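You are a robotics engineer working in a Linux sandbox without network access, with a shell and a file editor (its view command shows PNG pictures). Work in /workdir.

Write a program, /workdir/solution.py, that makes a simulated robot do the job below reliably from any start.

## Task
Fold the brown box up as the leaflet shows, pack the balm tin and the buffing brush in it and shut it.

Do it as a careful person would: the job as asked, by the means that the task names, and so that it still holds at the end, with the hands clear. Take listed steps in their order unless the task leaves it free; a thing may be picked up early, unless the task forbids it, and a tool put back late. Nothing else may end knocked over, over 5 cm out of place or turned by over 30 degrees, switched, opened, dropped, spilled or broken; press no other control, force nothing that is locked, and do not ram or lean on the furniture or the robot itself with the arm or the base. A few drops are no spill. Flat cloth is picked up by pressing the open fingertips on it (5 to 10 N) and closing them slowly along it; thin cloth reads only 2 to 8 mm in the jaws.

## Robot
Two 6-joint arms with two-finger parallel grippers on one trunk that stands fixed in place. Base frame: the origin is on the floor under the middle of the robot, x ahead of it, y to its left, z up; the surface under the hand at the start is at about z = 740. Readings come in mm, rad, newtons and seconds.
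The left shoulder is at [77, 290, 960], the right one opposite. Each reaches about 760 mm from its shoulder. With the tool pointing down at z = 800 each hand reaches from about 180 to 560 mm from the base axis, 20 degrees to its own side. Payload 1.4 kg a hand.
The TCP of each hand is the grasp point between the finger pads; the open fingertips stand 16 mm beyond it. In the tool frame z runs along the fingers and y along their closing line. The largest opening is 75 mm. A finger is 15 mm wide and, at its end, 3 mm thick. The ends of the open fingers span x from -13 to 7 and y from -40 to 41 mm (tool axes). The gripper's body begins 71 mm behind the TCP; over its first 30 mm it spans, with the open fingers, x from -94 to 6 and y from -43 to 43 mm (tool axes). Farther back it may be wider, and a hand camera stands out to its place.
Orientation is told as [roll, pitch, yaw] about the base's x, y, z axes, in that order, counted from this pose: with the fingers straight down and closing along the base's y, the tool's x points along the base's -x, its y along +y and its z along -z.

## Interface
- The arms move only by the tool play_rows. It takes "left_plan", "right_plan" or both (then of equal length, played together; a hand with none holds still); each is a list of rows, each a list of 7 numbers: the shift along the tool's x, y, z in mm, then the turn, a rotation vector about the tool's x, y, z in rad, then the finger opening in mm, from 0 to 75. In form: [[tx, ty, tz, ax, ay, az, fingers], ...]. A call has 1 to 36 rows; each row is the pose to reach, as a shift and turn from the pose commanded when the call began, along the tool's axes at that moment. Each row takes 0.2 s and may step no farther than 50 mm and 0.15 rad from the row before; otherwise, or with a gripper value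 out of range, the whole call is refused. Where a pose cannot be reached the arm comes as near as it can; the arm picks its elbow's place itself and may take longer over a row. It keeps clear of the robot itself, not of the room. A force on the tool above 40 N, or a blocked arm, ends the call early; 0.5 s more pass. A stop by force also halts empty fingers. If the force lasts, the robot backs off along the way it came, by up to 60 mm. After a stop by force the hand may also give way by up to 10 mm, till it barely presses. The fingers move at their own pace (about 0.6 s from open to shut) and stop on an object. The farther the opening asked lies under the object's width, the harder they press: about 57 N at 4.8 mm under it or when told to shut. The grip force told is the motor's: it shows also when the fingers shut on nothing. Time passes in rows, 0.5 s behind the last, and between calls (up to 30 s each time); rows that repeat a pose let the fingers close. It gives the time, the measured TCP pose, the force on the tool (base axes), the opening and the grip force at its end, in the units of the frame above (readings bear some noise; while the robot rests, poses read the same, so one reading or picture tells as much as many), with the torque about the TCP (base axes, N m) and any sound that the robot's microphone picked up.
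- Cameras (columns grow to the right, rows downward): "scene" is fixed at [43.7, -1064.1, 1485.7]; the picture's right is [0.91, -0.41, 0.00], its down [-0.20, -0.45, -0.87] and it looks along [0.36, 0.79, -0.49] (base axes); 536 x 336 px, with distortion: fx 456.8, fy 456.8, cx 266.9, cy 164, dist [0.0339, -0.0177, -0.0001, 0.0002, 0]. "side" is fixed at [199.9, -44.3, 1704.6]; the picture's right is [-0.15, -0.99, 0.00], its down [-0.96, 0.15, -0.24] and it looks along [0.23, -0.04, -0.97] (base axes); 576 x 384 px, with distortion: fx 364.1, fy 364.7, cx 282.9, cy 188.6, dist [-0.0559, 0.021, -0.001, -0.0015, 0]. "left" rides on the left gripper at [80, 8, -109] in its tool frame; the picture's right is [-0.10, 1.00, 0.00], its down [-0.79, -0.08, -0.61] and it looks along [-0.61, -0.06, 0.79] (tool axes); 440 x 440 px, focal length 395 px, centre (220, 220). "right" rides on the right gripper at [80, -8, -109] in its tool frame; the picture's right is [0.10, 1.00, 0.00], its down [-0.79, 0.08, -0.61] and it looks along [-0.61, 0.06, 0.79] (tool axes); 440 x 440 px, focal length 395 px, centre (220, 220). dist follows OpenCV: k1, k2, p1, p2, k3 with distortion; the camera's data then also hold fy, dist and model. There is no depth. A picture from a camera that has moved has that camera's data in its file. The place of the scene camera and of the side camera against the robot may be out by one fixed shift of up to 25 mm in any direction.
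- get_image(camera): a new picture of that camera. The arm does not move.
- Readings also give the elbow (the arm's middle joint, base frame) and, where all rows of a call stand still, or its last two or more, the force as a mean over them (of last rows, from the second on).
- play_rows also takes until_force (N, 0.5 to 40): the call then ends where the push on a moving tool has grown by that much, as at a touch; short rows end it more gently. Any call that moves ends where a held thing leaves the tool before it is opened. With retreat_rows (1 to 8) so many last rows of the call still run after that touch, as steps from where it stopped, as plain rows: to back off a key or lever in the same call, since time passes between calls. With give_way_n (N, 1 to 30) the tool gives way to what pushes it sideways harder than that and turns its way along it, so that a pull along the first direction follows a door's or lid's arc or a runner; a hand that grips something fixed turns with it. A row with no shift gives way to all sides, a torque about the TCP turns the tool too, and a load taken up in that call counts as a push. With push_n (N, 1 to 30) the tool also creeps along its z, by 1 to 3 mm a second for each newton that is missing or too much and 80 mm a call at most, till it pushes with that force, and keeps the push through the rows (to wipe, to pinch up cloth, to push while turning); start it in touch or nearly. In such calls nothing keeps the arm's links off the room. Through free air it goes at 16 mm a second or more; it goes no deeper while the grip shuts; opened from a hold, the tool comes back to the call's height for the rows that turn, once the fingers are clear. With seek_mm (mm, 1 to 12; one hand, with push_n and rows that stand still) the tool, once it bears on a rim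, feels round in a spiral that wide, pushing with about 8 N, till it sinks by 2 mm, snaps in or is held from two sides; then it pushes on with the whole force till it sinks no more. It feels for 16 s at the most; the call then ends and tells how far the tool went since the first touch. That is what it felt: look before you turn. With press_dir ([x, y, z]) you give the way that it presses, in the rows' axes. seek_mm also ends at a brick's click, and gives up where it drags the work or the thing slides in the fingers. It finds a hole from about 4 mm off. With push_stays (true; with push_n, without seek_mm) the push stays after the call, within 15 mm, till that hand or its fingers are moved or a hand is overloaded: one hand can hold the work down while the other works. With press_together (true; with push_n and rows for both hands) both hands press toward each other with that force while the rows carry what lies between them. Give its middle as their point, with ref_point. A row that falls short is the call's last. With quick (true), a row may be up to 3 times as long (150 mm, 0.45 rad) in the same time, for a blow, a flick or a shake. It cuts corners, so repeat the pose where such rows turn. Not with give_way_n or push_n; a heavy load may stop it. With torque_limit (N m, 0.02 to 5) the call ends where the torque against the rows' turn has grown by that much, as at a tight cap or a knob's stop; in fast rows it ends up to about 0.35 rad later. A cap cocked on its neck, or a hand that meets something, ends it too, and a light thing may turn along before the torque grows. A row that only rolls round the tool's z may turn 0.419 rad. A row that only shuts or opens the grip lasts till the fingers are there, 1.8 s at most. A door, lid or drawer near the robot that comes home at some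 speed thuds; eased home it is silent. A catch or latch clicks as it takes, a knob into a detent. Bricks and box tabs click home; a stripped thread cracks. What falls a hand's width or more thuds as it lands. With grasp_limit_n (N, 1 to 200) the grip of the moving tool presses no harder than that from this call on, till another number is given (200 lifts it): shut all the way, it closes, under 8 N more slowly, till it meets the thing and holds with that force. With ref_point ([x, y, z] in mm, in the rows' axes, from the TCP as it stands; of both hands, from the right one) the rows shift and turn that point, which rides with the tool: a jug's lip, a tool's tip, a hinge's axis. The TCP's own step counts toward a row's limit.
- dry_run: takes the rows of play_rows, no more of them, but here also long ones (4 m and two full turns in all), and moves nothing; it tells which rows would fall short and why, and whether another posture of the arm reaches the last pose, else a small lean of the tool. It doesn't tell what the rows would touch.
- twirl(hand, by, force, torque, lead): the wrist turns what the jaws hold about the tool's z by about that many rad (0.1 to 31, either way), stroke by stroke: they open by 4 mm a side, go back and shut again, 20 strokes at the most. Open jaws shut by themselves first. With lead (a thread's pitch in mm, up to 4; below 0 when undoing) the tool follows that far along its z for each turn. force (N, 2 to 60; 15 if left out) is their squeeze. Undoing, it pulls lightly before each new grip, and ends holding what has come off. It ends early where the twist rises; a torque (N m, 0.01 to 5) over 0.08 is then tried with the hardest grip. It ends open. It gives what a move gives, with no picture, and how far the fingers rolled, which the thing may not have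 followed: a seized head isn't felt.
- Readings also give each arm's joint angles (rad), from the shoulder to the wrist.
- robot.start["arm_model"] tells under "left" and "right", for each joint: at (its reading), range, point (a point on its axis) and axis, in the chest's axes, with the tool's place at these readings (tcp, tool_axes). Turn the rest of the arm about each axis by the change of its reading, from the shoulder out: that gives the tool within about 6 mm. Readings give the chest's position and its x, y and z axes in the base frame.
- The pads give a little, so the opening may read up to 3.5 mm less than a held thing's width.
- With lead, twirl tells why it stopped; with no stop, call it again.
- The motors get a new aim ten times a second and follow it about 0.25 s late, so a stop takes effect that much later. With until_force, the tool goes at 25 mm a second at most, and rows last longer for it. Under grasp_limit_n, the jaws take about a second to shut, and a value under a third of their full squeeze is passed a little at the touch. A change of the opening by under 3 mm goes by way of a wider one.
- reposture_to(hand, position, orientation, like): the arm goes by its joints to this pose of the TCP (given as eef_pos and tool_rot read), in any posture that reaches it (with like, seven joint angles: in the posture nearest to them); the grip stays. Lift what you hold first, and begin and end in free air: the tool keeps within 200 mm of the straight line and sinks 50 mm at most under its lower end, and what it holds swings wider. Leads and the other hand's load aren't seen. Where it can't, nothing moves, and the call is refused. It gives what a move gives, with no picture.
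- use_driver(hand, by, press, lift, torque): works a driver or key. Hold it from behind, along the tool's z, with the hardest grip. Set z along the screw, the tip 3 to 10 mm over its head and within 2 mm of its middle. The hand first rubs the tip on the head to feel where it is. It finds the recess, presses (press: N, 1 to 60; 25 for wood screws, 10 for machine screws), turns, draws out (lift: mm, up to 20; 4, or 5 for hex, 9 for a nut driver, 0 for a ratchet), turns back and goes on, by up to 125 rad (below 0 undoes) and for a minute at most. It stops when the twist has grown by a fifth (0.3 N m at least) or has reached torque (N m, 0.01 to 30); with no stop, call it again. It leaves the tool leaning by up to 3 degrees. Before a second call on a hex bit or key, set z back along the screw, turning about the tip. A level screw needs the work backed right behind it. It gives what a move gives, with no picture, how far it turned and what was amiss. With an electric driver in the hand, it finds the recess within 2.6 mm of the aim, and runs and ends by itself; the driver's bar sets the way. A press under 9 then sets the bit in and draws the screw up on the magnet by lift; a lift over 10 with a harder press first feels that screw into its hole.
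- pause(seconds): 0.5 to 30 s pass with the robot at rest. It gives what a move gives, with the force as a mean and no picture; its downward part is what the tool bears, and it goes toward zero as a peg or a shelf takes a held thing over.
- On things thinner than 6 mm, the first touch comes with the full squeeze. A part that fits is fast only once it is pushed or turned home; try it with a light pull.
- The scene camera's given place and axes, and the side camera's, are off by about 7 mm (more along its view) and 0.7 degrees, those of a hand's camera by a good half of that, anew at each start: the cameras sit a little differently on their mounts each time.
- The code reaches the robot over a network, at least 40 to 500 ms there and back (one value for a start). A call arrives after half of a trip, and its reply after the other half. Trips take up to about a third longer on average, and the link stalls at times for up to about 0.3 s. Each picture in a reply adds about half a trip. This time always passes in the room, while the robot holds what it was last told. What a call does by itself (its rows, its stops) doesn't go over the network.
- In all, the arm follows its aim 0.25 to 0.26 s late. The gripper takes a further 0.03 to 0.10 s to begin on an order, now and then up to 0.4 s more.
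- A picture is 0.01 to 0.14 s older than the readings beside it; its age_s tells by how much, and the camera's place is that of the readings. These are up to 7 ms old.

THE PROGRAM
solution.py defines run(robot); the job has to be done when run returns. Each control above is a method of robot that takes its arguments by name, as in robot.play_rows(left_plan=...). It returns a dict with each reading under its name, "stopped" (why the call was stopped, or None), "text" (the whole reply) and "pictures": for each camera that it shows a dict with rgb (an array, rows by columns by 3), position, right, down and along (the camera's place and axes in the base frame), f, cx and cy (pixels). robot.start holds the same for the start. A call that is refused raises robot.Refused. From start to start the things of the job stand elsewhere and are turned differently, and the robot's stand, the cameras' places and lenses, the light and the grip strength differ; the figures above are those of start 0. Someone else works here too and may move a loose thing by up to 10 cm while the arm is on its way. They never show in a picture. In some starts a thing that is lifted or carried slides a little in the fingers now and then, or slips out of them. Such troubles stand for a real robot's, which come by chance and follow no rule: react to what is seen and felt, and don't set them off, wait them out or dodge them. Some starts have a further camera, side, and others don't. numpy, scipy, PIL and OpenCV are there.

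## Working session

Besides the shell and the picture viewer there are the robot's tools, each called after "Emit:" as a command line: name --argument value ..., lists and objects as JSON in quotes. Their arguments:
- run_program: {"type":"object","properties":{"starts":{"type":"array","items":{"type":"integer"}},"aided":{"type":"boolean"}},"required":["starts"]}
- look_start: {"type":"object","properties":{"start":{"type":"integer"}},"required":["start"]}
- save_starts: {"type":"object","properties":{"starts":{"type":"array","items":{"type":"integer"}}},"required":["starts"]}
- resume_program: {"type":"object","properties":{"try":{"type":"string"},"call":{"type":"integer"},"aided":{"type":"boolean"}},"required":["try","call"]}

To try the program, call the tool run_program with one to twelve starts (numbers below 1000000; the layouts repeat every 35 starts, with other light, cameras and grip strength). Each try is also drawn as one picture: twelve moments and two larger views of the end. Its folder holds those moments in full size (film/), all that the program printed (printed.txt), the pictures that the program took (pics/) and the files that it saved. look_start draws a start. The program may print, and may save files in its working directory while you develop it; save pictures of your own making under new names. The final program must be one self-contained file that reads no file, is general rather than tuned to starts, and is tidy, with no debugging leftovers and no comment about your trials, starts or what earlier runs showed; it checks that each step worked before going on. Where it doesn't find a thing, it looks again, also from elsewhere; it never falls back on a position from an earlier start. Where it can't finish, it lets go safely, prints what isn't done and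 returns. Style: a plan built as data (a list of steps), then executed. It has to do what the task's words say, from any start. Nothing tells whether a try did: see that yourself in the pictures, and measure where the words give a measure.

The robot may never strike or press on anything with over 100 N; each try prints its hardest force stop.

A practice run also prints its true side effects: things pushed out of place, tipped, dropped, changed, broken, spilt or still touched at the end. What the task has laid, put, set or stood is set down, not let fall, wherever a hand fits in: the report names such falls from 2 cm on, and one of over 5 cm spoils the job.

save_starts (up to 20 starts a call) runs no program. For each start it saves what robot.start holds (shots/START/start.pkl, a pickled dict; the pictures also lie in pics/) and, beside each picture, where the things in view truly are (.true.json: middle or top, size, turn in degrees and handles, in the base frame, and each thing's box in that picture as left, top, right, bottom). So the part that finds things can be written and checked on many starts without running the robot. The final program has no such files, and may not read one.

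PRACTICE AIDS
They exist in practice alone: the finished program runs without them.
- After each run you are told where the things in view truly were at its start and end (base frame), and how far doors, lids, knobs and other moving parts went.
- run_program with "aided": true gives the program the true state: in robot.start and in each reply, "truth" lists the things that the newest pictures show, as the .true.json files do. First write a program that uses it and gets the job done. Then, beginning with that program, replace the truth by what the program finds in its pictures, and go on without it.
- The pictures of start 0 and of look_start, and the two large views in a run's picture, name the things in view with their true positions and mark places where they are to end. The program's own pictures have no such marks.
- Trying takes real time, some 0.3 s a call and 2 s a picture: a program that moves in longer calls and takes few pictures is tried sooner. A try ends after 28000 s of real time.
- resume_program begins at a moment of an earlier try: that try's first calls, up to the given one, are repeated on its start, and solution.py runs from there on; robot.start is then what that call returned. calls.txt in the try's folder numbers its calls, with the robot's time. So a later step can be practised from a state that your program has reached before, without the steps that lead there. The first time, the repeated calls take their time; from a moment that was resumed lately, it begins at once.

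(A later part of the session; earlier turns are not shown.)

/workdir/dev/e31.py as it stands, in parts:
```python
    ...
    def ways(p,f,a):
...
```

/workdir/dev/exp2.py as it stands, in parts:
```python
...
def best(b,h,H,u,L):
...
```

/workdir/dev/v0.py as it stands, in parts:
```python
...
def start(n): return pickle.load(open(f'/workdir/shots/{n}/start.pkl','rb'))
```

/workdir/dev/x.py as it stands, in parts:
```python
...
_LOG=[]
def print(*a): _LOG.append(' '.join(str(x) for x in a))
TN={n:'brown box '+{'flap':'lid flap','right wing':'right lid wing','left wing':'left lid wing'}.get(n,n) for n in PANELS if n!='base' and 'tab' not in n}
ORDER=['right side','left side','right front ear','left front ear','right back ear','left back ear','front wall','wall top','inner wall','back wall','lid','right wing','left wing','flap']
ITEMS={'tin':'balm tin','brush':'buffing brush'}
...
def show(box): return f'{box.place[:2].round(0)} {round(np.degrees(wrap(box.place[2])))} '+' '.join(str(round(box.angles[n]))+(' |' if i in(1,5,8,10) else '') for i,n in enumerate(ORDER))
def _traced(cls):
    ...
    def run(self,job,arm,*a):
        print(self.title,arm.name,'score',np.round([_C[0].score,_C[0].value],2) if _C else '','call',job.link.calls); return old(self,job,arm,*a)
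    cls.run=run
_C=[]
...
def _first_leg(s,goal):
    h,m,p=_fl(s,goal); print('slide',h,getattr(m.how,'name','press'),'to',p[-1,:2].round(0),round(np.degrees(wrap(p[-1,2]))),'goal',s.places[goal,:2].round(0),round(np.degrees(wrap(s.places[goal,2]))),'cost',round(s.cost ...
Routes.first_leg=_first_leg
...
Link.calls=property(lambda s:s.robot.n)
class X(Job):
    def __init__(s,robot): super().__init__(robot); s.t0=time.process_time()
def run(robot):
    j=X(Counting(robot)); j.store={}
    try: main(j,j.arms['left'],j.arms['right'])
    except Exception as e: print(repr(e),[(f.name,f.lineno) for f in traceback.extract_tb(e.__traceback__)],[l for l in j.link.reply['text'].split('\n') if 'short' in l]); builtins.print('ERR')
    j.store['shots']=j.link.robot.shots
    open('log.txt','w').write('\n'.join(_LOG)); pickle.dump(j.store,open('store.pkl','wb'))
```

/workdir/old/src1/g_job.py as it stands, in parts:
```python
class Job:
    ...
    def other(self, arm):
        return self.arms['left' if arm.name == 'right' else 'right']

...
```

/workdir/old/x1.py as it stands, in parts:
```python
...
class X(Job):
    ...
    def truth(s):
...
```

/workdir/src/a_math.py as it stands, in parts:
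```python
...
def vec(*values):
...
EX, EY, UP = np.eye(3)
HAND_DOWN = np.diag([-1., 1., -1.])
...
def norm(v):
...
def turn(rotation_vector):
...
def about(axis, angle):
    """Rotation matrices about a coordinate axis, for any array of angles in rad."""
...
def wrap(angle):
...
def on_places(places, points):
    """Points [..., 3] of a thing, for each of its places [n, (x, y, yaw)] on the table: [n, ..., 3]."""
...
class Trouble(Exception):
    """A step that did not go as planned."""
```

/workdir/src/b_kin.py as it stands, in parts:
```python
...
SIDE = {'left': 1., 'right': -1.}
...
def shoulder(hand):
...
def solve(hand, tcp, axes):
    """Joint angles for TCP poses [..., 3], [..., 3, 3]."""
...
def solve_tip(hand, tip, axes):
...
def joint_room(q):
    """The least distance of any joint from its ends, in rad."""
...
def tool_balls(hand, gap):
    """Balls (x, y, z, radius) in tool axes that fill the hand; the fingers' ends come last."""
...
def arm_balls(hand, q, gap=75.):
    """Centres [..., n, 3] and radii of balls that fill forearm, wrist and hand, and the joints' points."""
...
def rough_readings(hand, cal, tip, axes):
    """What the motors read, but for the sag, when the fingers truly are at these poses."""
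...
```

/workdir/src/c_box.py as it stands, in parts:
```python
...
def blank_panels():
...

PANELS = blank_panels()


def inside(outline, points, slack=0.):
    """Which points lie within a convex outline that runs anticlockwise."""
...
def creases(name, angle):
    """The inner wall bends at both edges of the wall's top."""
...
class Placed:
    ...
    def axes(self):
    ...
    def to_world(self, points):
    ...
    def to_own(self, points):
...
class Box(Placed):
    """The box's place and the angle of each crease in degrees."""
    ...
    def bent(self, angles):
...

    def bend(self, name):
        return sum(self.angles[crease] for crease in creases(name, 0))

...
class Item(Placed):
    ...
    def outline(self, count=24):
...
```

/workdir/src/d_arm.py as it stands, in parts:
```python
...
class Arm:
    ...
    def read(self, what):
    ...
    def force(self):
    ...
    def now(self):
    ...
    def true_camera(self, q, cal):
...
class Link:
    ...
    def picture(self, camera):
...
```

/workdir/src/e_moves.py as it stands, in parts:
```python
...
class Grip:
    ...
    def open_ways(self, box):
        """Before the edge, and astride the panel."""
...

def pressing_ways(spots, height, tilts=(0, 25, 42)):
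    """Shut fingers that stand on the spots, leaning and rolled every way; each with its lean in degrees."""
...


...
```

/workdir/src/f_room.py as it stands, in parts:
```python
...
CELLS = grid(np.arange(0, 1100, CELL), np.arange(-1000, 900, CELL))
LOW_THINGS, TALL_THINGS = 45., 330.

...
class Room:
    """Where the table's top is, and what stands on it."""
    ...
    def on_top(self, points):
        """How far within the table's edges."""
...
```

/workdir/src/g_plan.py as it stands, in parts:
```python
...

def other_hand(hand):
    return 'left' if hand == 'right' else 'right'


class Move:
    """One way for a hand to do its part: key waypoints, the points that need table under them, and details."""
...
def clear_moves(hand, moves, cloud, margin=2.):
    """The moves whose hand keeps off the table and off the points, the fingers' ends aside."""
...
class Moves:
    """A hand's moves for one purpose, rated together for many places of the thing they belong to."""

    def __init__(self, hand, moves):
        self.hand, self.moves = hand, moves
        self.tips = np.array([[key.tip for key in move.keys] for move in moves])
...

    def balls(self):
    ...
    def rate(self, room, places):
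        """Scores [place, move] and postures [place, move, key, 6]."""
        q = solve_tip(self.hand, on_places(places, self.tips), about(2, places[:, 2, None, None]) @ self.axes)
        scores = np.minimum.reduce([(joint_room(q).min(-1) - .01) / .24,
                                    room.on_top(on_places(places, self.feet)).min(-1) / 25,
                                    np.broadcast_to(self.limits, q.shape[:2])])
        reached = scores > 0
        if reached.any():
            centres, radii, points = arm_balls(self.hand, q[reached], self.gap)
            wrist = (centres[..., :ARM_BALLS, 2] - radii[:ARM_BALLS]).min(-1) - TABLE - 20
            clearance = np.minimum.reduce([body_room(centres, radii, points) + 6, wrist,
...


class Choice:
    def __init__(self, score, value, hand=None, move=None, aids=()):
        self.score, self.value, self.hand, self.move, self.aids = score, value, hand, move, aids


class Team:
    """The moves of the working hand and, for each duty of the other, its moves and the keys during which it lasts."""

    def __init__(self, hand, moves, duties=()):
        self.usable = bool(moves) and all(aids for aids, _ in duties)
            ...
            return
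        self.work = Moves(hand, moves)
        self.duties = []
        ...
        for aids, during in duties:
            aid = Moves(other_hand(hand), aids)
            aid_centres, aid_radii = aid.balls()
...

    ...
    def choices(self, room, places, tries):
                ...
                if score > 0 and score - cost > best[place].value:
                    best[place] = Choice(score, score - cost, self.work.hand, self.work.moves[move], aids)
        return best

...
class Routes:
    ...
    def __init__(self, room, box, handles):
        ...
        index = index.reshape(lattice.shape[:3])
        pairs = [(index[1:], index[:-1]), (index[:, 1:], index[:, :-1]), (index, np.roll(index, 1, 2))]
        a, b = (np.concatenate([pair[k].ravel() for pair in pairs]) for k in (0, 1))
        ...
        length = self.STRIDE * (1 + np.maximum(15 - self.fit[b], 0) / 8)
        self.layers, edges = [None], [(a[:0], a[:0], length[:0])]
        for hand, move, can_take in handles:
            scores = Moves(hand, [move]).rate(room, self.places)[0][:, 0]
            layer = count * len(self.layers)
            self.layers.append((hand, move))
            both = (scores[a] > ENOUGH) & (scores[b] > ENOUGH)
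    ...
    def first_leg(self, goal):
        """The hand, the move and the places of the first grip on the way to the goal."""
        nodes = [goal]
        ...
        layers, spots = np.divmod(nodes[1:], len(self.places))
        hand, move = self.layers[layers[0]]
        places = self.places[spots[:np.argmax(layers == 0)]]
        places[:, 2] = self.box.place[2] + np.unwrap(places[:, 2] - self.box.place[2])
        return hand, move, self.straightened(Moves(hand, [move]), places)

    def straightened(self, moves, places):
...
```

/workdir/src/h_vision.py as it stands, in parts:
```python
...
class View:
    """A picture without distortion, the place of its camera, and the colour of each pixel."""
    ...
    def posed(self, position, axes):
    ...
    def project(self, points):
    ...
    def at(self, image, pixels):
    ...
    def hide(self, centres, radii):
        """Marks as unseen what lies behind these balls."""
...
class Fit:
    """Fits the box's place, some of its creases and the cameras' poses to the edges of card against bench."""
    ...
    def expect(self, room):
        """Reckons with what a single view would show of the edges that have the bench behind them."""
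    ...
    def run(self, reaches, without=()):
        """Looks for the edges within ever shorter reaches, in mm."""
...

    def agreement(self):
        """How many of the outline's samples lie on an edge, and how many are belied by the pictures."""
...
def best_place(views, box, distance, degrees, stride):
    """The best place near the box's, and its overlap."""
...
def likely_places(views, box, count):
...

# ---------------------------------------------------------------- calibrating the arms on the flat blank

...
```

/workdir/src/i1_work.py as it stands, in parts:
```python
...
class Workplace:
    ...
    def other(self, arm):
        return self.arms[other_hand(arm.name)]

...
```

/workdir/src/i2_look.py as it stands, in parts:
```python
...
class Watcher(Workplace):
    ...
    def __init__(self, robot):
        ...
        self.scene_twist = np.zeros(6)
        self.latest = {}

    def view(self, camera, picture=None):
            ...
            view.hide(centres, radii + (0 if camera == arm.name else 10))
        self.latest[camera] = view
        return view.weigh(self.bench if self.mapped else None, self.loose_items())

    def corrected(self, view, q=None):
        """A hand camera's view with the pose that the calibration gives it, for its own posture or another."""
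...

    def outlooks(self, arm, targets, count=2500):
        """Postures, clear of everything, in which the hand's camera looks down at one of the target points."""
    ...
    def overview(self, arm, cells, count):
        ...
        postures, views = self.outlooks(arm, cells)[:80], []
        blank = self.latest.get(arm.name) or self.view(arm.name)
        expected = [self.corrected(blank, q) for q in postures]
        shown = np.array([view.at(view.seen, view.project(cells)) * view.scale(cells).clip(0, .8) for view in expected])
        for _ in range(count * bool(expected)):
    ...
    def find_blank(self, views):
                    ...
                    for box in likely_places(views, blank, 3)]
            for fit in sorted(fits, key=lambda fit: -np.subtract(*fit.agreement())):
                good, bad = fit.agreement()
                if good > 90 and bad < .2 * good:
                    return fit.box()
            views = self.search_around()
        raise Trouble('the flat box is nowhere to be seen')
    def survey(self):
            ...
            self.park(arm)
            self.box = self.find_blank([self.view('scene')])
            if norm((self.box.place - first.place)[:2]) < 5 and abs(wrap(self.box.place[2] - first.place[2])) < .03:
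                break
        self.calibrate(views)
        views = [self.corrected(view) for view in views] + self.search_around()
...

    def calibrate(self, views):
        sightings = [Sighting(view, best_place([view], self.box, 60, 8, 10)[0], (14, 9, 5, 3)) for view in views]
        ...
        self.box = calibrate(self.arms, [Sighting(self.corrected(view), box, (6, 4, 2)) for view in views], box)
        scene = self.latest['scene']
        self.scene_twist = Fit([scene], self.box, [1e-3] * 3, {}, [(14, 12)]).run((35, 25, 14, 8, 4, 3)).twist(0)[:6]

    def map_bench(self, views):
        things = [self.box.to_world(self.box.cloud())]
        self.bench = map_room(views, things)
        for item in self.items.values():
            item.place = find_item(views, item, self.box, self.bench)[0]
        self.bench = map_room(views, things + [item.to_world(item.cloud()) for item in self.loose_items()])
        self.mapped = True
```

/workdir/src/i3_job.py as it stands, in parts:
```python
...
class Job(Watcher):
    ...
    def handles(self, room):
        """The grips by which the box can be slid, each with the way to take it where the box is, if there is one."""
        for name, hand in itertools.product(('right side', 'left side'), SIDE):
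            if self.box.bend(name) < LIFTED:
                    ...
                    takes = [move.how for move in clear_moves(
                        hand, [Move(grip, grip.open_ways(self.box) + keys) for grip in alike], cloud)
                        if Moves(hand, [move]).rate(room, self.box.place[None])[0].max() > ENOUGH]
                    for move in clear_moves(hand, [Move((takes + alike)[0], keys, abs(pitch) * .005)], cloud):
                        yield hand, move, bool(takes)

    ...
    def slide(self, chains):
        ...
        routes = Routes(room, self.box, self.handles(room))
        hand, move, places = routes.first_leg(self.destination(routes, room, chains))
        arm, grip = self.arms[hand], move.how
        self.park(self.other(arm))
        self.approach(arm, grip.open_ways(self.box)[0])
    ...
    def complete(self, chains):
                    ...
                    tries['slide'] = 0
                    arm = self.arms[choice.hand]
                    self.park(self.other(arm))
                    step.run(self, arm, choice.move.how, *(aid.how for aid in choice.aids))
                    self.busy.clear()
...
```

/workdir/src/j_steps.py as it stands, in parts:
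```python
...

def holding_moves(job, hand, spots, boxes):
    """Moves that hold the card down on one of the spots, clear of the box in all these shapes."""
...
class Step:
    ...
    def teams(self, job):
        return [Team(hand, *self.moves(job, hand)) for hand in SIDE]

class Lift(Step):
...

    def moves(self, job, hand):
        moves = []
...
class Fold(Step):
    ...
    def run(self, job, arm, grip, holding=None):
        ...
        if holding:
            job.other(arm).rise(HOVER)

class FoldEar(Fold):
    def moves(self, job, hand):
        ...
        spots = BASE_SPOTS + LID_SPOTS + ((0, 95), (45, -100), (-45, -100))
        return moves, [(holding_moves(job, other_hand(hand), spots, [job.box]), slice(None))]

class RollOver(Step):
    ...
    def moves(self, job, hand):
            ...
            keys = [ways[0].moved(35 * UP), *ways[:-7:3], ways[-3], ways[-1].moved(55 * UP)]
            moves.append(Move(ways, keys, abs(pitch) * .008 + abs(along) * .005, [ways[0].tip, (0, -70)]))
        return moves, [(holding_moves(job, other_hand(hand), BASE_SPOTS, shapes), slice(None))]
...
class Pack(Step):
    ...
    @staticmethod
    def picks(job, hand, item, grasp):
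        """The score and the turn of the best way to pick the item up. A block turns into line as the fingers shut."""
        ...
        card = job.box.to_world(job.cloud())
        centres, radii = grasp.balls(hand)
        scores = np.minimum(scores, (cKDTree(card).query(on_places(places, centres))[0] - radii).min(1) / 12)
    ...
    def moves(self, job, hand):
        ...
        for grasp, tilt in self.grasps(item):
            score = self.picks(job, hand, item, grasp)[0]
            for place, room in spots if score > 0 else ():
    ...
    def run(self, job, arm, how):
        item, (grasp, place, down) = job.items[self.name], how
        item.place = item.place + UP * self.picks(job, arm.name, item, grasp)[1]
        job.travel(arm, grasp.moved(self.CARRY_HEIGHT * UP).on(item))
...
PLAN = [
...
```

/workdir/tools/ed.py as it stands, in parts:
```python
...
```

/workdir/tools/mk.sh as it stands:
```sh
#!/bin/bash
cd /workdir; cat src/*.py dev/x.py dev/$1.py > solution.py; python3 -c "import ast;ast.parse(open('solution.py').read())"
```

View /workdir/v/m.png

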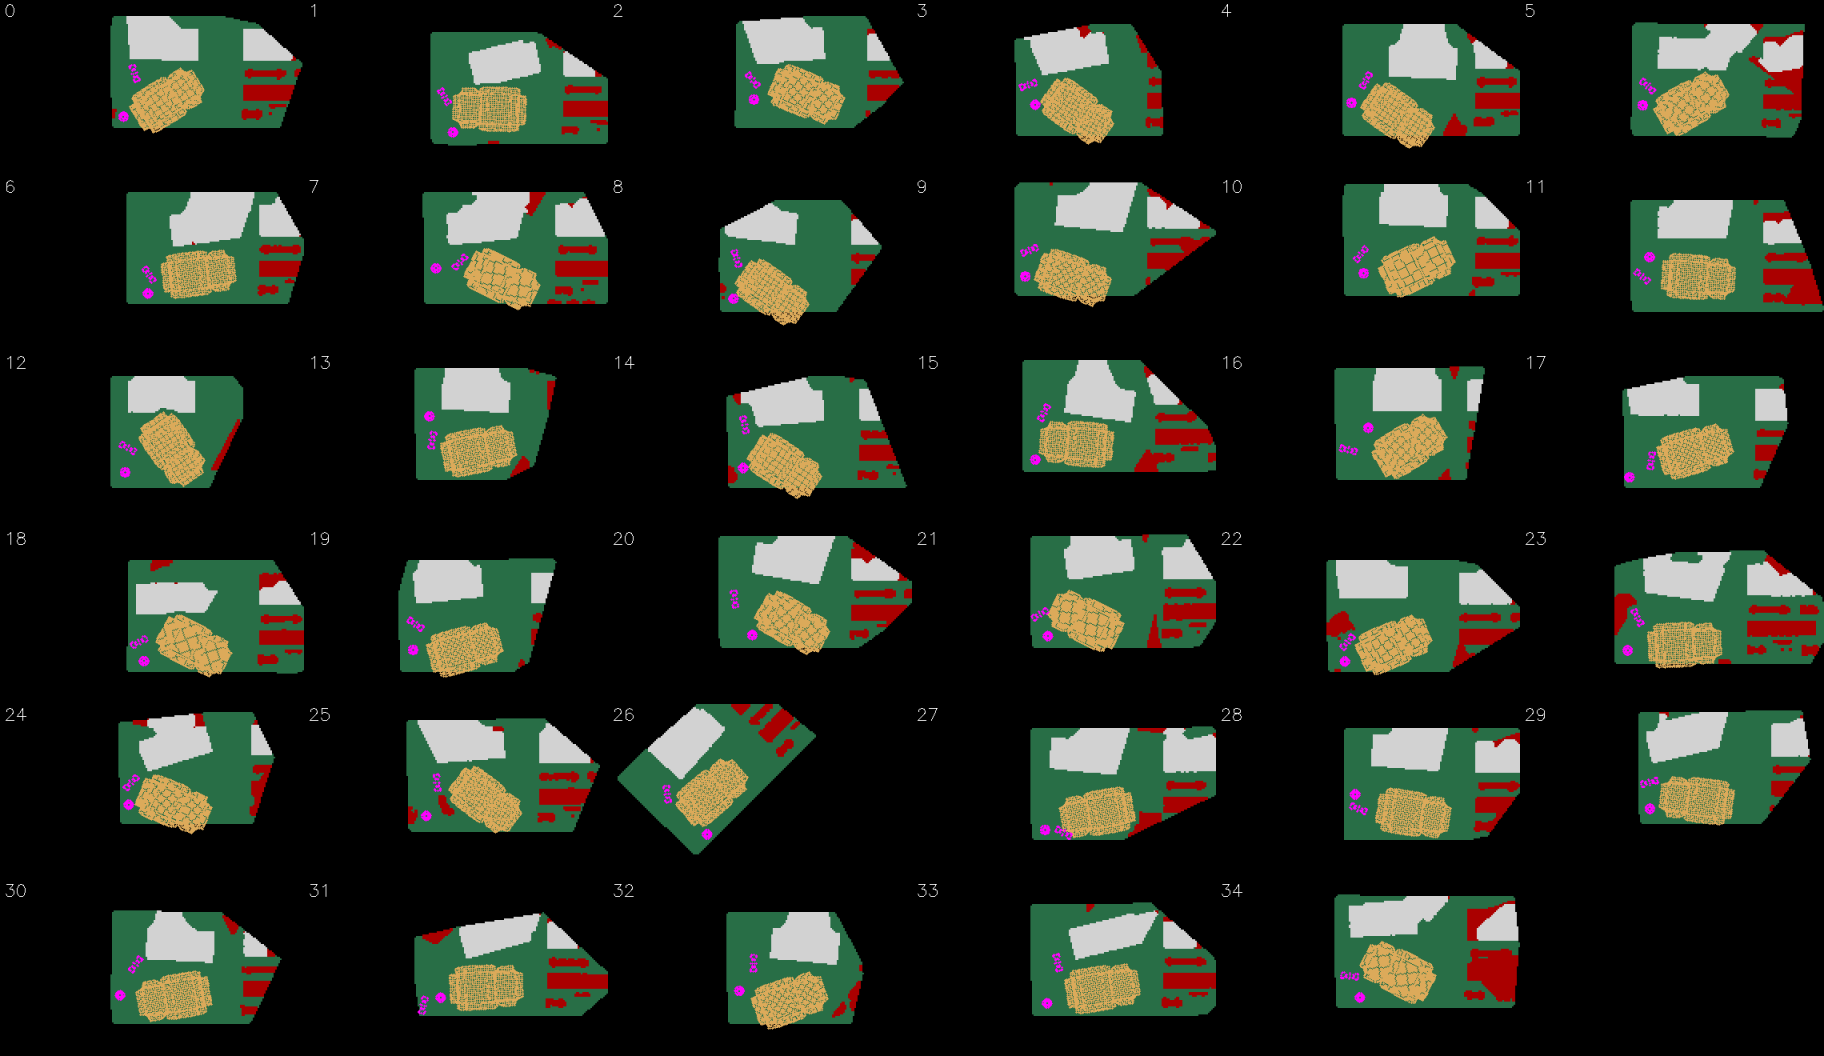

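```bash
cd /workdir; export OMP_NUM_THREADS=1 OPENBLAS_NUM_THREADS=1; python3 - <<'E'
exec(open('/workdir/dev/v0.py').read())
R=pickle.load(open('/tmp/rooms.pkl','rb')); O={}
for n,(top,low,tall) in R.items():
    xe,yl=LAY[n][:2]; x,y=CELLS[...,0],CELLS[...,1]
    if n!=26:
        top=top|((x>x[top].min())&(x<xe+500)&(y<y[top].max())&(y>yl-900)); low=(low&((y<yl-775)|ndimage.binary_dilation(tall,iterations=2)))|((y<yl-790)&(x>xe+50)&top)
    O[n]=(top,low,tall)
pickle.dump(O,open('/workdir/dev/rooms.pkl','wb'))
E
python3 - <<'E'
exec(open('/workdir/tools/ed.py').read())
g='src/g_plan.py'
sub(g,'''def other_hand(hand):
    return 'left' if hand == 'right' else 'right'


''','')
sub(g,'''    def __init__(self, hand, moves):
        self.hand, self.moves = hand, moves''','''    def __init__(self, arm, moves):
        self.arm, self.hand, self.moves = arm, arm.name, moves''')
sub(g,'''        q = solve_tip(self.hand, on_places(places, self.tips), about(2, places[:, 2, None, None]) @ self.axes)
        scores = np.minimum.reduce([(joint_room(q).min(-1) - .01) / .24,
                                    room.on_top(on_places(places, self.feet)).min(-1) / 25,
                                    np.broadcast_to(self.limits, q.shape[:2])])
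        reached = scores > 0
        if reached.any():
            centres, radii, points = arm_balls(self.hand, q[reached], self.gap)
''','''        tips, axes = on_places(places, self.tips), about(2, places[:, 2, None, None]) @ self.axes
        readings = rough_readings(self.hand, self.arm.cal, tips, axes)
        scores = np.minimum.reduce([(joint_room(readings).min(-1) - .01) / .24,
                                    room.on_top(on_places(places, self.feet)).min(-1) / 25,
                                    np.broadcast_to(self.limits, tips.shape[:2])])
        reached = scores > 0
        q = np.full(readings.shape, np.nan)
        if reached.any():
            q[reached] = solve_tip(self.hand, tips[reached], axes[reached])
            q = np.where(np.isnan(q), readings, q)
            centres, radii, points = arm_balls(self.hand, q[reached], self.gap)
''')
sub(g,'''score, value, hand=None, move=None, aids=()):
        self.score, self.value, self.hand, self.move, self.aids = score, value, hand, move, aids''','''score, value, arm=None, move=None, aids=()):
        self.score, self.value, self.arm, self.move, self.aids = score, value, arm, move, aids''')
sub(g,'''    def __init__(self, hand, moves, duties=()):''','''    def __init__(self, arm, helper, moves, duties=()):''')
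sub(g,'self.work = Moves(hand, moves)','self.work = Moves(arm, moves)')
sub(g,'Moves(other_hand(hand), aids)','Moves(helper, aids)')
sub(g,'self.work.hand, self.work.moves[move], aids)','self.work.arm, self.work.moves[move], aids)')
between(g,'        pairs = [(index[1:]','        self.layers, edges','''        index = np.pad(index, ((1, 1), (1, 1), (0, 0)), constant_values=-1)
        shifts = list(itertools.product((1, 0, -1), repeat=3))[:13]
        a, b = np.tile(index.ravel(), 13), np.concatenate([np.roll(index, shift, (0, 1, 2)).ravel() for shift in shifts])
        a, b, length = (part[(a >= 0) & (b >= 0)] for part in (a, b, np.repeat(norm(shifts), index.size)))
        length *= self.STRIDE * (1 + np.maximum(15 - self.fit[b], 0) / 8)
''')
sub(g,'for hand, move, can_take in handles:\n            scores = Moves(hand,','for arm, move, can_take in handles:\n            scores = Moves(arm,')
sub(g,'self.layers.append((hand, move))','self.layers.append((arm, move))')
sub(g,'"""The hand, the move and','"""The arm, the move and')
sub(g,'hand, move = self.layers[layers[0]]','arm, move = self.layers[layers[0]]')
sub(g,'return hand, move, self.straightened(Moves(hand, [move]), places)','return arm, move, self.straightened(Moves(arm, [move]), places)')
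sub('src/f_room.py','LOW_THINGS, TALL_THINGS = 45., 330.','LOW_THINGS, TALL_THINGS = 35., 330.')
sub('src/f_room.py','- 24,','- 18,'); sub('src/f_room.py','- 34,','- 26,')
sub('src/i1_work.py',"return self.arms[other_hand(arm.name)]","return self.arms['left' if arm.name == 'right' else 'right']")
j='src/i3_job.py'
sub(j,"for name, hand in itertools.product(('right side', 'left side'), SIDE):","for name, arm in itertools.product(('right side', 'left side'), self.arms.values()):")
sub(j,"                        hand, [Move(grip, grip.open_ways(self.box) + keys)","                        arm.name, [Move(grip, grip.open_ways(self.box) + keys)")
sub(j,"if Moves(hand, [move])","if Moves(arm, [move])")
sub(j,"clear_moves(hand, [Move((takes","clear_moves(arm.name, [Move((takes")
sub(j,"yield hand, move","yield arm, move")
sub(j,"""        hand, move, places = routes.first_leg(self.destination(routes, room, chains))
        arm, grip = self.arms[hand], move.how
""","""        arm, move, places = routes.first_leg(self.destination(routes, room, chains))
        grip = move.how
""")
sub(j,"""                    arm = self.arms[choice.hand]
                    self.park(self.other(arm))
                    step.run(self, arm,""","""                    self.park(self.other(choice.arm))
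                    step.run(self, choice.arm,""")
s='src/j_steps.py'
import re
t=open('/workdir/'+s).read()
t=t.replace('def holding_moves(job, hand, spots','def holding_moves(job, arm, spots').replace('def moves(self, job, hand)','def moves(self, job, arm)').replace('clear_moves(hand,','clear_moves(arm.name,').replace('other_hand(hand)','job.other(arm)')
t=t.replace('[Team(hand, *self.moves(job, hand)) for hand in SIDE]','[Team(arm, job.other(arm), *self.moves(job, arm)) for arm in job.arms.values()]')
t=t.replace('def picks(job, hand,','def picks(job, arm,').replace('Moves(hand,','Moves(arm,').replace('grasp.balls(hand)','grasp.balls(arm.name)').replace('self.picks(job, hand,','self.picks(job, arm,').replace('self.picks(job, arm.name,','self.picks(job, arm,')
t=t.replace('[ways[0].tip, (0, -70)]','[(0, -95)]')
open('/workdir/'+s,'w').write(t)
sub('src/e_moves.py','tilts=(0, 25, 42)','tilts=(0, 25, 42, 52)')
sub('dev/x.py',"print('slide',h,","print('slide',h.name,")

w='src/i2_look.py'
sub(w,'''        self.latest = {}
''','''        self.hand_views = {}
        for name, arm in self.arms.items():
            view = View(name, robot.start['pictures'].get(name) or self.link.picture(name)).posed(*arm.mount)
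            view.hide(*np.split(tool_balls(name, 75), [3], 1))
            self.hand_views[name] = view
''')
sub(w,"view.hide(*np.split(tool_balls(name, 75), [3], 1))","view.hide(tool_balls(name, 75)[:, :3], tool_balls(name, 75)[:, 3])")
sub(w,"        self.latest[camera] = view\n","")
between(w,'    def corrected(self','    def outlooks','''    def corrected(self, view):
        """A hand camera's view with the pose that the calibration gives it."""
        arm = self.arms[view.camera]
        return view.posed(*arm.true_camera(view.q, arm.cal))

    def expected_views(self, arm, postures):
        return [self.hand_views[arm.name].posed(*arm.true_camera(q, arm.cal)) for q in postures]

''')
sub(w,'''        blank = self.latest.get(arm.name) or self.view(arm.name)
        expected = [self.corrected(blank, q) for q in postures]
''','''        expected = self.expected_views(arm, postures)
''')
sub(w,'''            self.box = self.find_blank([self.view('scene')])
''','''            scene = self.view('scene')
            self.box = self.find_blank([scene])
''')
sub(w,'self.calibrate(views)','self.calibrate(views, scene)')
sub(w,'def calibrate(self, views):','def calibrate(self, views, scene):')
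sub(w,"        scene = self.latest['scene']\n","")
between(w,'    def map_bench',None,'''    def map_bench(self, views):
        things = [self.box.to_world(self.box.cloud())]
        self.bench = map_room(views, things)
        self.find_items(views)
        self.bench = map_room(views, things + [item.to_world(item.cloud()) for item in self.loose_items()])
        self.mapped = True

    # ------------------------------------------------------------ keeping track

    def find_items(self, views):
        """Follows the loose items, and looks for those that are lost. An item that is hidden is left where it was."""
        for item in self.items.values():
            if not item.packed:
                place, match = find_item(views, item, self.box, self.bench, item.place)
                if match > .62:
                    item.place = place
                elif item.place is not None and bare_bench(views, item):
                    item.place = None

    def find_lost_items(self):
        for _ in range(3):
            if any(item.place is None for item in self.items.values()):
                self.find_items(self.search_around())
        for item in self.items.values():
            if item.place is None:
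                raise Trouble(f'the {item.name} is nowhere to be seen')

    def vantages(self, arm, watched):
        """Postures for looking at the box; first those that show its place and the watched creases best."""
        postures = self.outlooks(arm, self.box.to_world(self.box.cloud()))[:40]
        room, doubts = self.room(), []
        for view in self.expected_views(arm, postures):
            fit = Fit([view], self.box, (10, 10, 5), dict.fromkeys(watched, 10.), [(1, 3)]).expect(room)
            doubts.append(np.log(fit.doubts()[:fit.own] + .3) @ np.r_[1, 1, 1, [2] * len(watched)])
        return postures[np.argsort(doubts + .3 * abs(postures - arm.q).max(1))]

    @staticmethod
    def fitted(views, box, watched, scanned):
        """The fit of a box that lies about as given. The scanned creases may be at any angle."""
        spreads = [(1.5, 1.5) if view.camera == 'scene' else (1, 3) for view in views]
        box = Fit(views, box, (15, 15, 8), {}, spreads).run((12, 8, 5), watched).box()
        box = scan_creases(views, box, scanned, 150.)
        angles = {name: 10. if name in (*watched, *scanned) else 1.5 for name in CREASES}
        return Fit(views, box, (4, 4, 2), angles, spreads).run((8, 5, 2.5))

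    def locate(self, views, watched=(), everywhere=False):
        """The best fit of the box in the views: where it was, or else wherever it has got to."""
        fits = [self.fitted(views, self.box, watched, watched)]
        if not fits[0].convincing(.06):
            boxes = [best_place(views, self.box, 120, 32, 15)[0]]
            if everywhere:
                boxes += [best_place(views, box, 20, 8, 10)[0] for box in likely_places(views, self.box, 3)]
            fits += [self.fitted(views, box, watched, OUTER_CREASES if everywhere else watched)
                     for box in boxes + [self.box] * everywhere]
        return max(fits, key=lambda fit: fit.merit() + 8 * (fit is fits[0]))

    def look(self, watched=()):
        """Sees where the box and the items are now, and how far the watched creases are bent."""
        arms = sorted(self.arms.values(), key=lambda arm: (arm.name in self.parked,
                                                           norm(shoulder(arm.name) - self.box.origin)))
        views = []
        for attempt, arm in enumerate([arms[0], *arms]):
            self.park(self.other(arm))
            views = views[:-1] + self.view_from(arm, self.vantages(arm, watched)) + [self.view('scene')]
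            fit = self.locate(views, watched, attempt > 0)
            if fit.convincing(.15):
                break
        else:
            if not fit.convincing(.4):
                raise Trouble('the box cannot be made out any more')
        self.set_box(fit.box().relaxed())
        self.find_items(views)

    def glance(self, arm):
        """With the hand just before the box: sees that the box is still there, and just where."""
        views = [self.view(arm.name), self.view('scene')]
        fit = self.locate(views)
        if fit.convincing(.25):
            shift = norm((fit.box().to_world(self.box.cloud()) - self.box.to_world(self.box.cloud()))).max()
            self.set_box(self.box.at(fit.box().place))
            if shift > 14:
                raise Trouble('the box has moved')
        before = {item: item.origin for item in self.loose_items()}
        self.find_items(views)
        if any(item.place is None or norm(item.origin - origin) > 20 for item, origin in before.items()):
            raise Trouble('an item has moved')

    def glance_at(self, arm, item):
        """With the hand over an item: sees that the item is still there, and just where."""
        place, match = find_item([self.view(arm.name)], item, self.box, self.bench, item.place, 40)
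        if match < .6:
            raise Trouble(f'the {item.name} is not where it was')
        item.place = vec(*place[:2], item.place[2] + (0 if item.round else wrap(2 * (place[2] - item.place[2])) / 2))


''')
h='src/h_vision.py'
sub(h,'''    def agreement(self):''','''    def merit(self):
        good, bad = self.agreement
        return good - 2 * bad

    def convincing(self, share):
        good, bad = self.agreement
        return good > 25 and bad < share * good

    @functools.cached_property
    def agreement(self):''')
sub(w,'''            for fit in sorted(fits, key=lambda fit: -np.subtract(*fit.agreement())):
                good, bad = fit.agreement()
                if good > 90 and bad < .2 * good:
                    return fit.box()
''','''            fit = max(fits, key=Fit.merit, default=None)
            if fit and fit.merit() > 70 and fit.convincing(.2):
                return fit.box()
''')
sub(h,'''# ---------------------------------------------------------------- calibrating''','''def bare_bench(views, item):
    """Whether a view shows only the bench's green where the item was."""
    middle = item.to_world(item.outline() / 2 + item.size[2] * .7 * UP)
    return any(view.at(view.green * view.seen, view.project(middle)).mean() > .8 for view in views)


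# ---------------------------------------------------------------- calibrating''')
c='src/c_box.py'
sub(c,'''PANELS = blank_panels()
''','''PANELS = blank_panels()
CREASES = [name for name in PANELS if name != 'base' and 'tab' not in name]
OUTER_CREASES = [name for name in CREASES if 'ear' not in name]
''')
sub(c,'''    def bend(self, name):''','''    def relaxed(self):
        """The table keeps a crease from bending backwards."""
        return self.bent({name: max(angle, 0.) for name, angle in self.angles.items()})

    def bend(self, name):''')
E
cat > dev/sim.py <<'E'
"""kinematic dry run of the plan: perfect arms, the box does what the steps expect"""
import sys,pickle,glob
exec(''.join(open(f).read() for f in sorted(glob.glob('/workdir/src/*.py'))+['/workdir/dev/x.py']))
import builtins
LAY=pickle.load(open('/workdir/dev/layouts.pkl','rb')); ROOMS=pickle.load(open('/workdir/dev/rooms.pkl','rb'))
class Fake:
    class Refused(Exception): pass
    def __init__(s,n):
        s.start=pickle.load(open(f'/workdir/shots/{n}/start.pkl','rb')); s.r=dict(s.start); s.r['stopped']=None; s.r['text']=''; s.n=0; s.job=None
    def pause(s,seconds): s.n+=1; s.r['time']+=seconds; return s.r
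    def play_rows(s,**k):
        s.n+=1
        for h in SIDE:
            if h+'_plan' in k:
                P=np.array(k[h+'_plan']); p=np.array(s.r[h+'_eef_pos']); R=Rotation.from_euler('xyz',s.r[h+'_tool_rot']).as_matrix()@HAND_DOWN
                pp=p+P[:,:3]@R.T; RR=R@turn(P[:,3:6]); q=solve(h,pp,RR)
                if joint_room(q).min()<-.02: print('   ROW OUT OF RANGE',h,joint_room(q).min().round(2))
                s.r[h+'_eef_pos']=pp[-1]; s.r[h+'_tool_rot']=Rotation.from_matrix(RR[-1]@HAND_DOWN.T).as_euler('xyz'); g=P[-1,6]; old=s.r[h+'_finger_gap']
                s.r[h+'_finger_gap']=g if g>0 else 67 if k.get('grasp_limit_n')==13 else s.packing or 2.; s.r['time']+=.2*len(P)+.6
        return s.r
class S(Job):
    def look(s,watched=()):
        s.link.robot.packing=False
        if 'inner wall' in watched and len(watched)==3: s.link.clicks+=1
        print(f'  look t{s.link.reply["time"]:.0f} c{time.process_time()-s.t0:.0f}',show(s.box))
    def glance(s,arm): pass
    def glance_at(s,arm,item): s.link.robot.packing=item.size[1]
    def see_packed(s,*a): pass
    def free_hands(s): raise SystemError([l for l in _LOG if l.startswith('While')][-1])
def sim(n,stages=range(9),angles=None):
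    f=Fake(n); f.packing=False; j=S(f); xe,yl,c,yaw,tin,br,by=LAY[n]; j.t0=time.process_time()
    j.bench=Room(*ROOMS[n]); j.mapped=True; j.box=Box((*c[:2],np.radians(yaw)),angles); j.items['tin'].place=vec(*tin[:2],0); j.items['brush'].place=vec(*br[:2],np.radians(by))
    _LOG.clear(); ok='ok'
    if stages:
        for a in j.arms.values(): j.park(a)
    try:
        for k,(title,chains) in enumerate(PLAN):
            if k in stages: j.complete(chains)
    except (Trouble,SystemError) as e: ok=str(e); pickle.dump((j.box.place,j.box.angles,{k:(i.place,i.packed) for k,i in j.items.items()}),open(f'/tmp/fail{n}.pkl','wb'))
    return j,ok
def load(n):
    j,_=sim(n,()); p,a,it=pickle.load(open(f'/tmp/fail{n}.pkl','rb')); j.box=Box(p,a)
    for k,(pl,pk) in it.items(): j.items[k].place,j.items[k].packed=pl,pk
    return j
def plot(j,extra=None):
    im=np.zeros((400,500,3),np.uint8); P=lambda p:(int(250-p[1]*.4),int(390-p[0]*.4)); r=j.room()
    for m,c in((r.top,(60,90,40)),(r.low,(0,0,160)),(r.tall,(200,200,200))):
        for p in CELLS[m]: cv2.circle(im,P(p),2,c,-1)
    for p in j.box.to_world(j.box.cloud()): cv2.circle(im,P(p),1,(90,170,220),-1)
    for h in SIDE: cv2.circle(im,P(shoulder(h)),12,(255,255,255),1); cv2.circle(im,P(shoulder(h)),192,(90,90,90),1)
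    for p in extra if extra is not None else (): cv2.circle(im,P(p),1,(255,255,0),-1)
    return im
if __name__=='__main__':
    for n in map(int,[a for a in sys.argv[1:] if a!='-v']):
        j,ok=sim(n); open(f'/tmp/sim{n}.txt','w').write('\n'.join(_LOG))
        if '-v' in sys.argv: builtins.print('\n'.join(_LOG))
        builtins.print(n,ok,'slides',sum(l.startswith('slide') for l in _LOG),'asides',sum(l.startswith('set the') for l in _LOG),show(j.box)[:18],'calls',j.link.robot.n,'cpu',round(time.process_time()-j.t0),flush=True)
E
(python3 dev/sim.py $(seq 0 2 34) > /tmp/simA.txt 2>&1 &); (python3 dev/sim.py $(seq 1 2 34) > /tmp/simB.txt 2>&1 &); sleep 100; cat /tmp/simA.txt /tmp/simB.txt
```

```text
0 ok slides 6 asides 0 [ 427. -184.] -8 9 calls 302 cpu 42
2 ok slides 7 asides 0 [448.   4.] 168 90 calls 294 cpu 51
1 While about to fold the right side: there is no place on the table from which to fold the right side. slides 1 asides 0 [ 362. -349.] -12  calls 28 cpu 4
3 ok slides 5 asides 0 [431. -19.] 164 90 calls 290 cpu 38
5 ok slides 6 asides 0 [433. -62.] 160 90 calls 302 cpu 53
```

```bash
cd /workdir; python3 - <<'E'
exec(open('/workdir/tools/ed.py').read())
between('dev/x.py','class X(Job)','def run(robot)','''class X(Job):
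    FIX=True
    def __init__(s,robot): super().__init__(robot); s.t0=time.process_time(); s.off=0*UP; s.records=[]
    def true_box(s):
        r=s.link.robot; T=r.truth; b=s.box.bent({n:T[k]['now'] for n,k in TN.items() if k in r.fresh})
        return b.at(vec(*T['brown box']['centre'][:2],np.radians(T['brown box']['yaw']))+s.off) if 'brown box' in r.fresh else b
    def errors(s,small=False):
        t=s.true_box(); d=t.to_own(s.box.origin)[:2]; dy=np.degrees(wrap(s.box.place[2]-t.place[2])); e={n:round(s.box.angles[n]-t.angles[n]) for n in ORDER if abs(s.box.angles[n]-t.angles[n])>4.5}
        o=f'd{d.round().astype(int)}{dy:+.0f}' if norm(d)>2.5 or abs(dy)>1.3 else ''
        if e and not small: o+=' '+' '.join(f'{"".join(w[0] for w in n.split())}{v:+d}' for n,v in e.items())
        T=s.link.robot.truth
        if T.get('brown box',{}).get('tilt'): o+=f' tilt{T["brown box"]["tilt"]}'
        for n,k in ITEMS.items():
            it=s.items[n]
            if k in s.link.robot.fresh and not small and (it.place is None or norm(it.place[:2]-s.off[:2]-T[k]['centre'][:2])>8): o+=f' {n} {None if it.place is None else (it.place[:2]-T[k]["centre"][:2]).round()}'
        return t,o,norm(d)>8 or abs(dy)>4 or any(abs(v)>12 for v in e.values())
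    def survey(s):
        super().survey()
        if 'brown box' in s.link.robot.truth:
            b=s.link.robot.truth['brown box']; s.off=s.box.place-vec(*b['centre'][:2],np.radians(b['yaw'])); s.off[2]=wrap(s.off[2]); print('survey off',s.off*vec(1,1,57.3),s.errors()[1],'calls',s.link.calls)
    def record(s,kind,watched,f):
        rec=dict(kind=kind,watched=watched,box=s.box,items=copy.deepcopy(s.items),first=len(s.link.robot.shots),parked=set(s.parked),call=s.link.calls); s.records.append(rec)
        try: f()
        finally: rec.update(last=len(s.link.robot.shots),got=s.box,true=s.true_box() if s.link.robot.truth else None)
    def look(s,watched=()):
        s.record('look',watched,lambda:Job.look(s,watched)); o=''
        if s.link.robot.truth:
            t,o,bad=s.errors()
            if bad and s.FIX: o+=' FIXED'; s.set_box(t)
        r=s.records[-1]; print(f' #{len(s.records)-1} c{s.link.calls}',show(s.box),'ck%d'%s.link.clicks if s.link.clicks else '','x%d'%((r['last']-r['first'])//2) if r['last']-r['first']>2 else '','!'+o if o else '')
    def glance(s,arm):
        s.record('glance',(),lambda:Job.glance(s,arm))
        if s.link.robot.truth:
            t,o,bad=s.errors(True)
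            if o: print(f'   glance #{len(s.records)-1}',o)
    def note(s,l,arm=None,*names):
        b=s.true_box(); o=f'{l} t{s.link.reply["time"]:.0f}'
        if arm: o+=f' tip {b.to_own(arm.now().tip).round(0)} F {(arm.force@b.axes).round(0)} g {arm.gap}'
        print(o,[round(b.angles[k]) for n in names for k in creases(n,0)],s.link.clicks)
def _plain(x):
    if isinstance(x,Box): return ('box',x.place,x.angles)
    if isinstance(x,Item): return ('item',x.place,x.packed)
    if isinstance(x,dict): return {k:_plain(v) for k,v in x.items()}
    if isinstance(x,list): return [_plain(v) for v in x]
    return x
''')
sub('dev/x.py',"    j.store['shots']=j.link.robot.shots\n","""    j.store.update(shots=j.link.robot.shots,records=_plain(j.records),start={k:v for k,v in robot.start.items() if k!='pictures'},cal={h:a.cal for h,a in j.arms.items()},mount={h:a.mount for h,a in j.arms.items()},twist=j.scene_twist,off=j.off,room=j.bench and (j.bench.top,j.bench.low,j.bench.tall))
    print('end t',j.link.reply['time'],'cpu',round(time.process_time()-j.t0))
""")
sub('dev/x.py',"print(self.title,arm.name,'score',np.round([_C[0].score,_C[0].value],2) if _C else '','call',job.link.calls)","print(self.title.replace('the ','').replace(' off table',''),arm.name[0].upper(),'%.1f/%.1f'%(_C[0].score,_C[0].value) if _C else '')")
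E
cat > tools/log.sh <<'E'
#!/bin/bash
# log.sh [run pattern]
cd /workdir; p=${1:-$(ls runs | tail -1 | cut -d_ -f1)}; for d in runs/$p*; do echo "== $d"; cat $d/log.txt | sed "s/\. / /g; s/  */ /g; s/\[ /[/g; s/ \]/]/g; s/\.\]/]/g; s/'//g; s/right /R/g; s/left /L/g; s/ 0 0 0 0 |/ |/; s/ 0 0 0 | 0 0 | 0 0 0//; s/ 0 0 | 0 0 0//; s/While about to/W/" | awk '/^ #/{printf "%s\n",$0;next}{printf "%s;",$0}'; echo; done
E
cat > dev/f1.py <<'E'
def main(j,L,R):
    j.survey()
    for title,chains in PLAN: j.complete(chains)
E
tools/mk.sh f1; cat /tmp/simA.txt /tmp/simB.txt
```

```text
0 ok slides 6 asides 0 [ 427. -184.] -8 9 calls 302 cpu 42
2 ok slides 7 asides 0 [448.   4.] 168 90 calls 294 cpu 51
1 While about to fold the right side: there is no place on the table from which to fold the right side. slides 1 asides 0 [ 362. -349.] -12  calls 28 cpu 4
3 ok slides 5 asides 0 [431. -19.] 164 90 calls 290 cpu 38
5 ok slides 6 asides 0 [433. -62.] 160 90 calls 302 cpu 53
```

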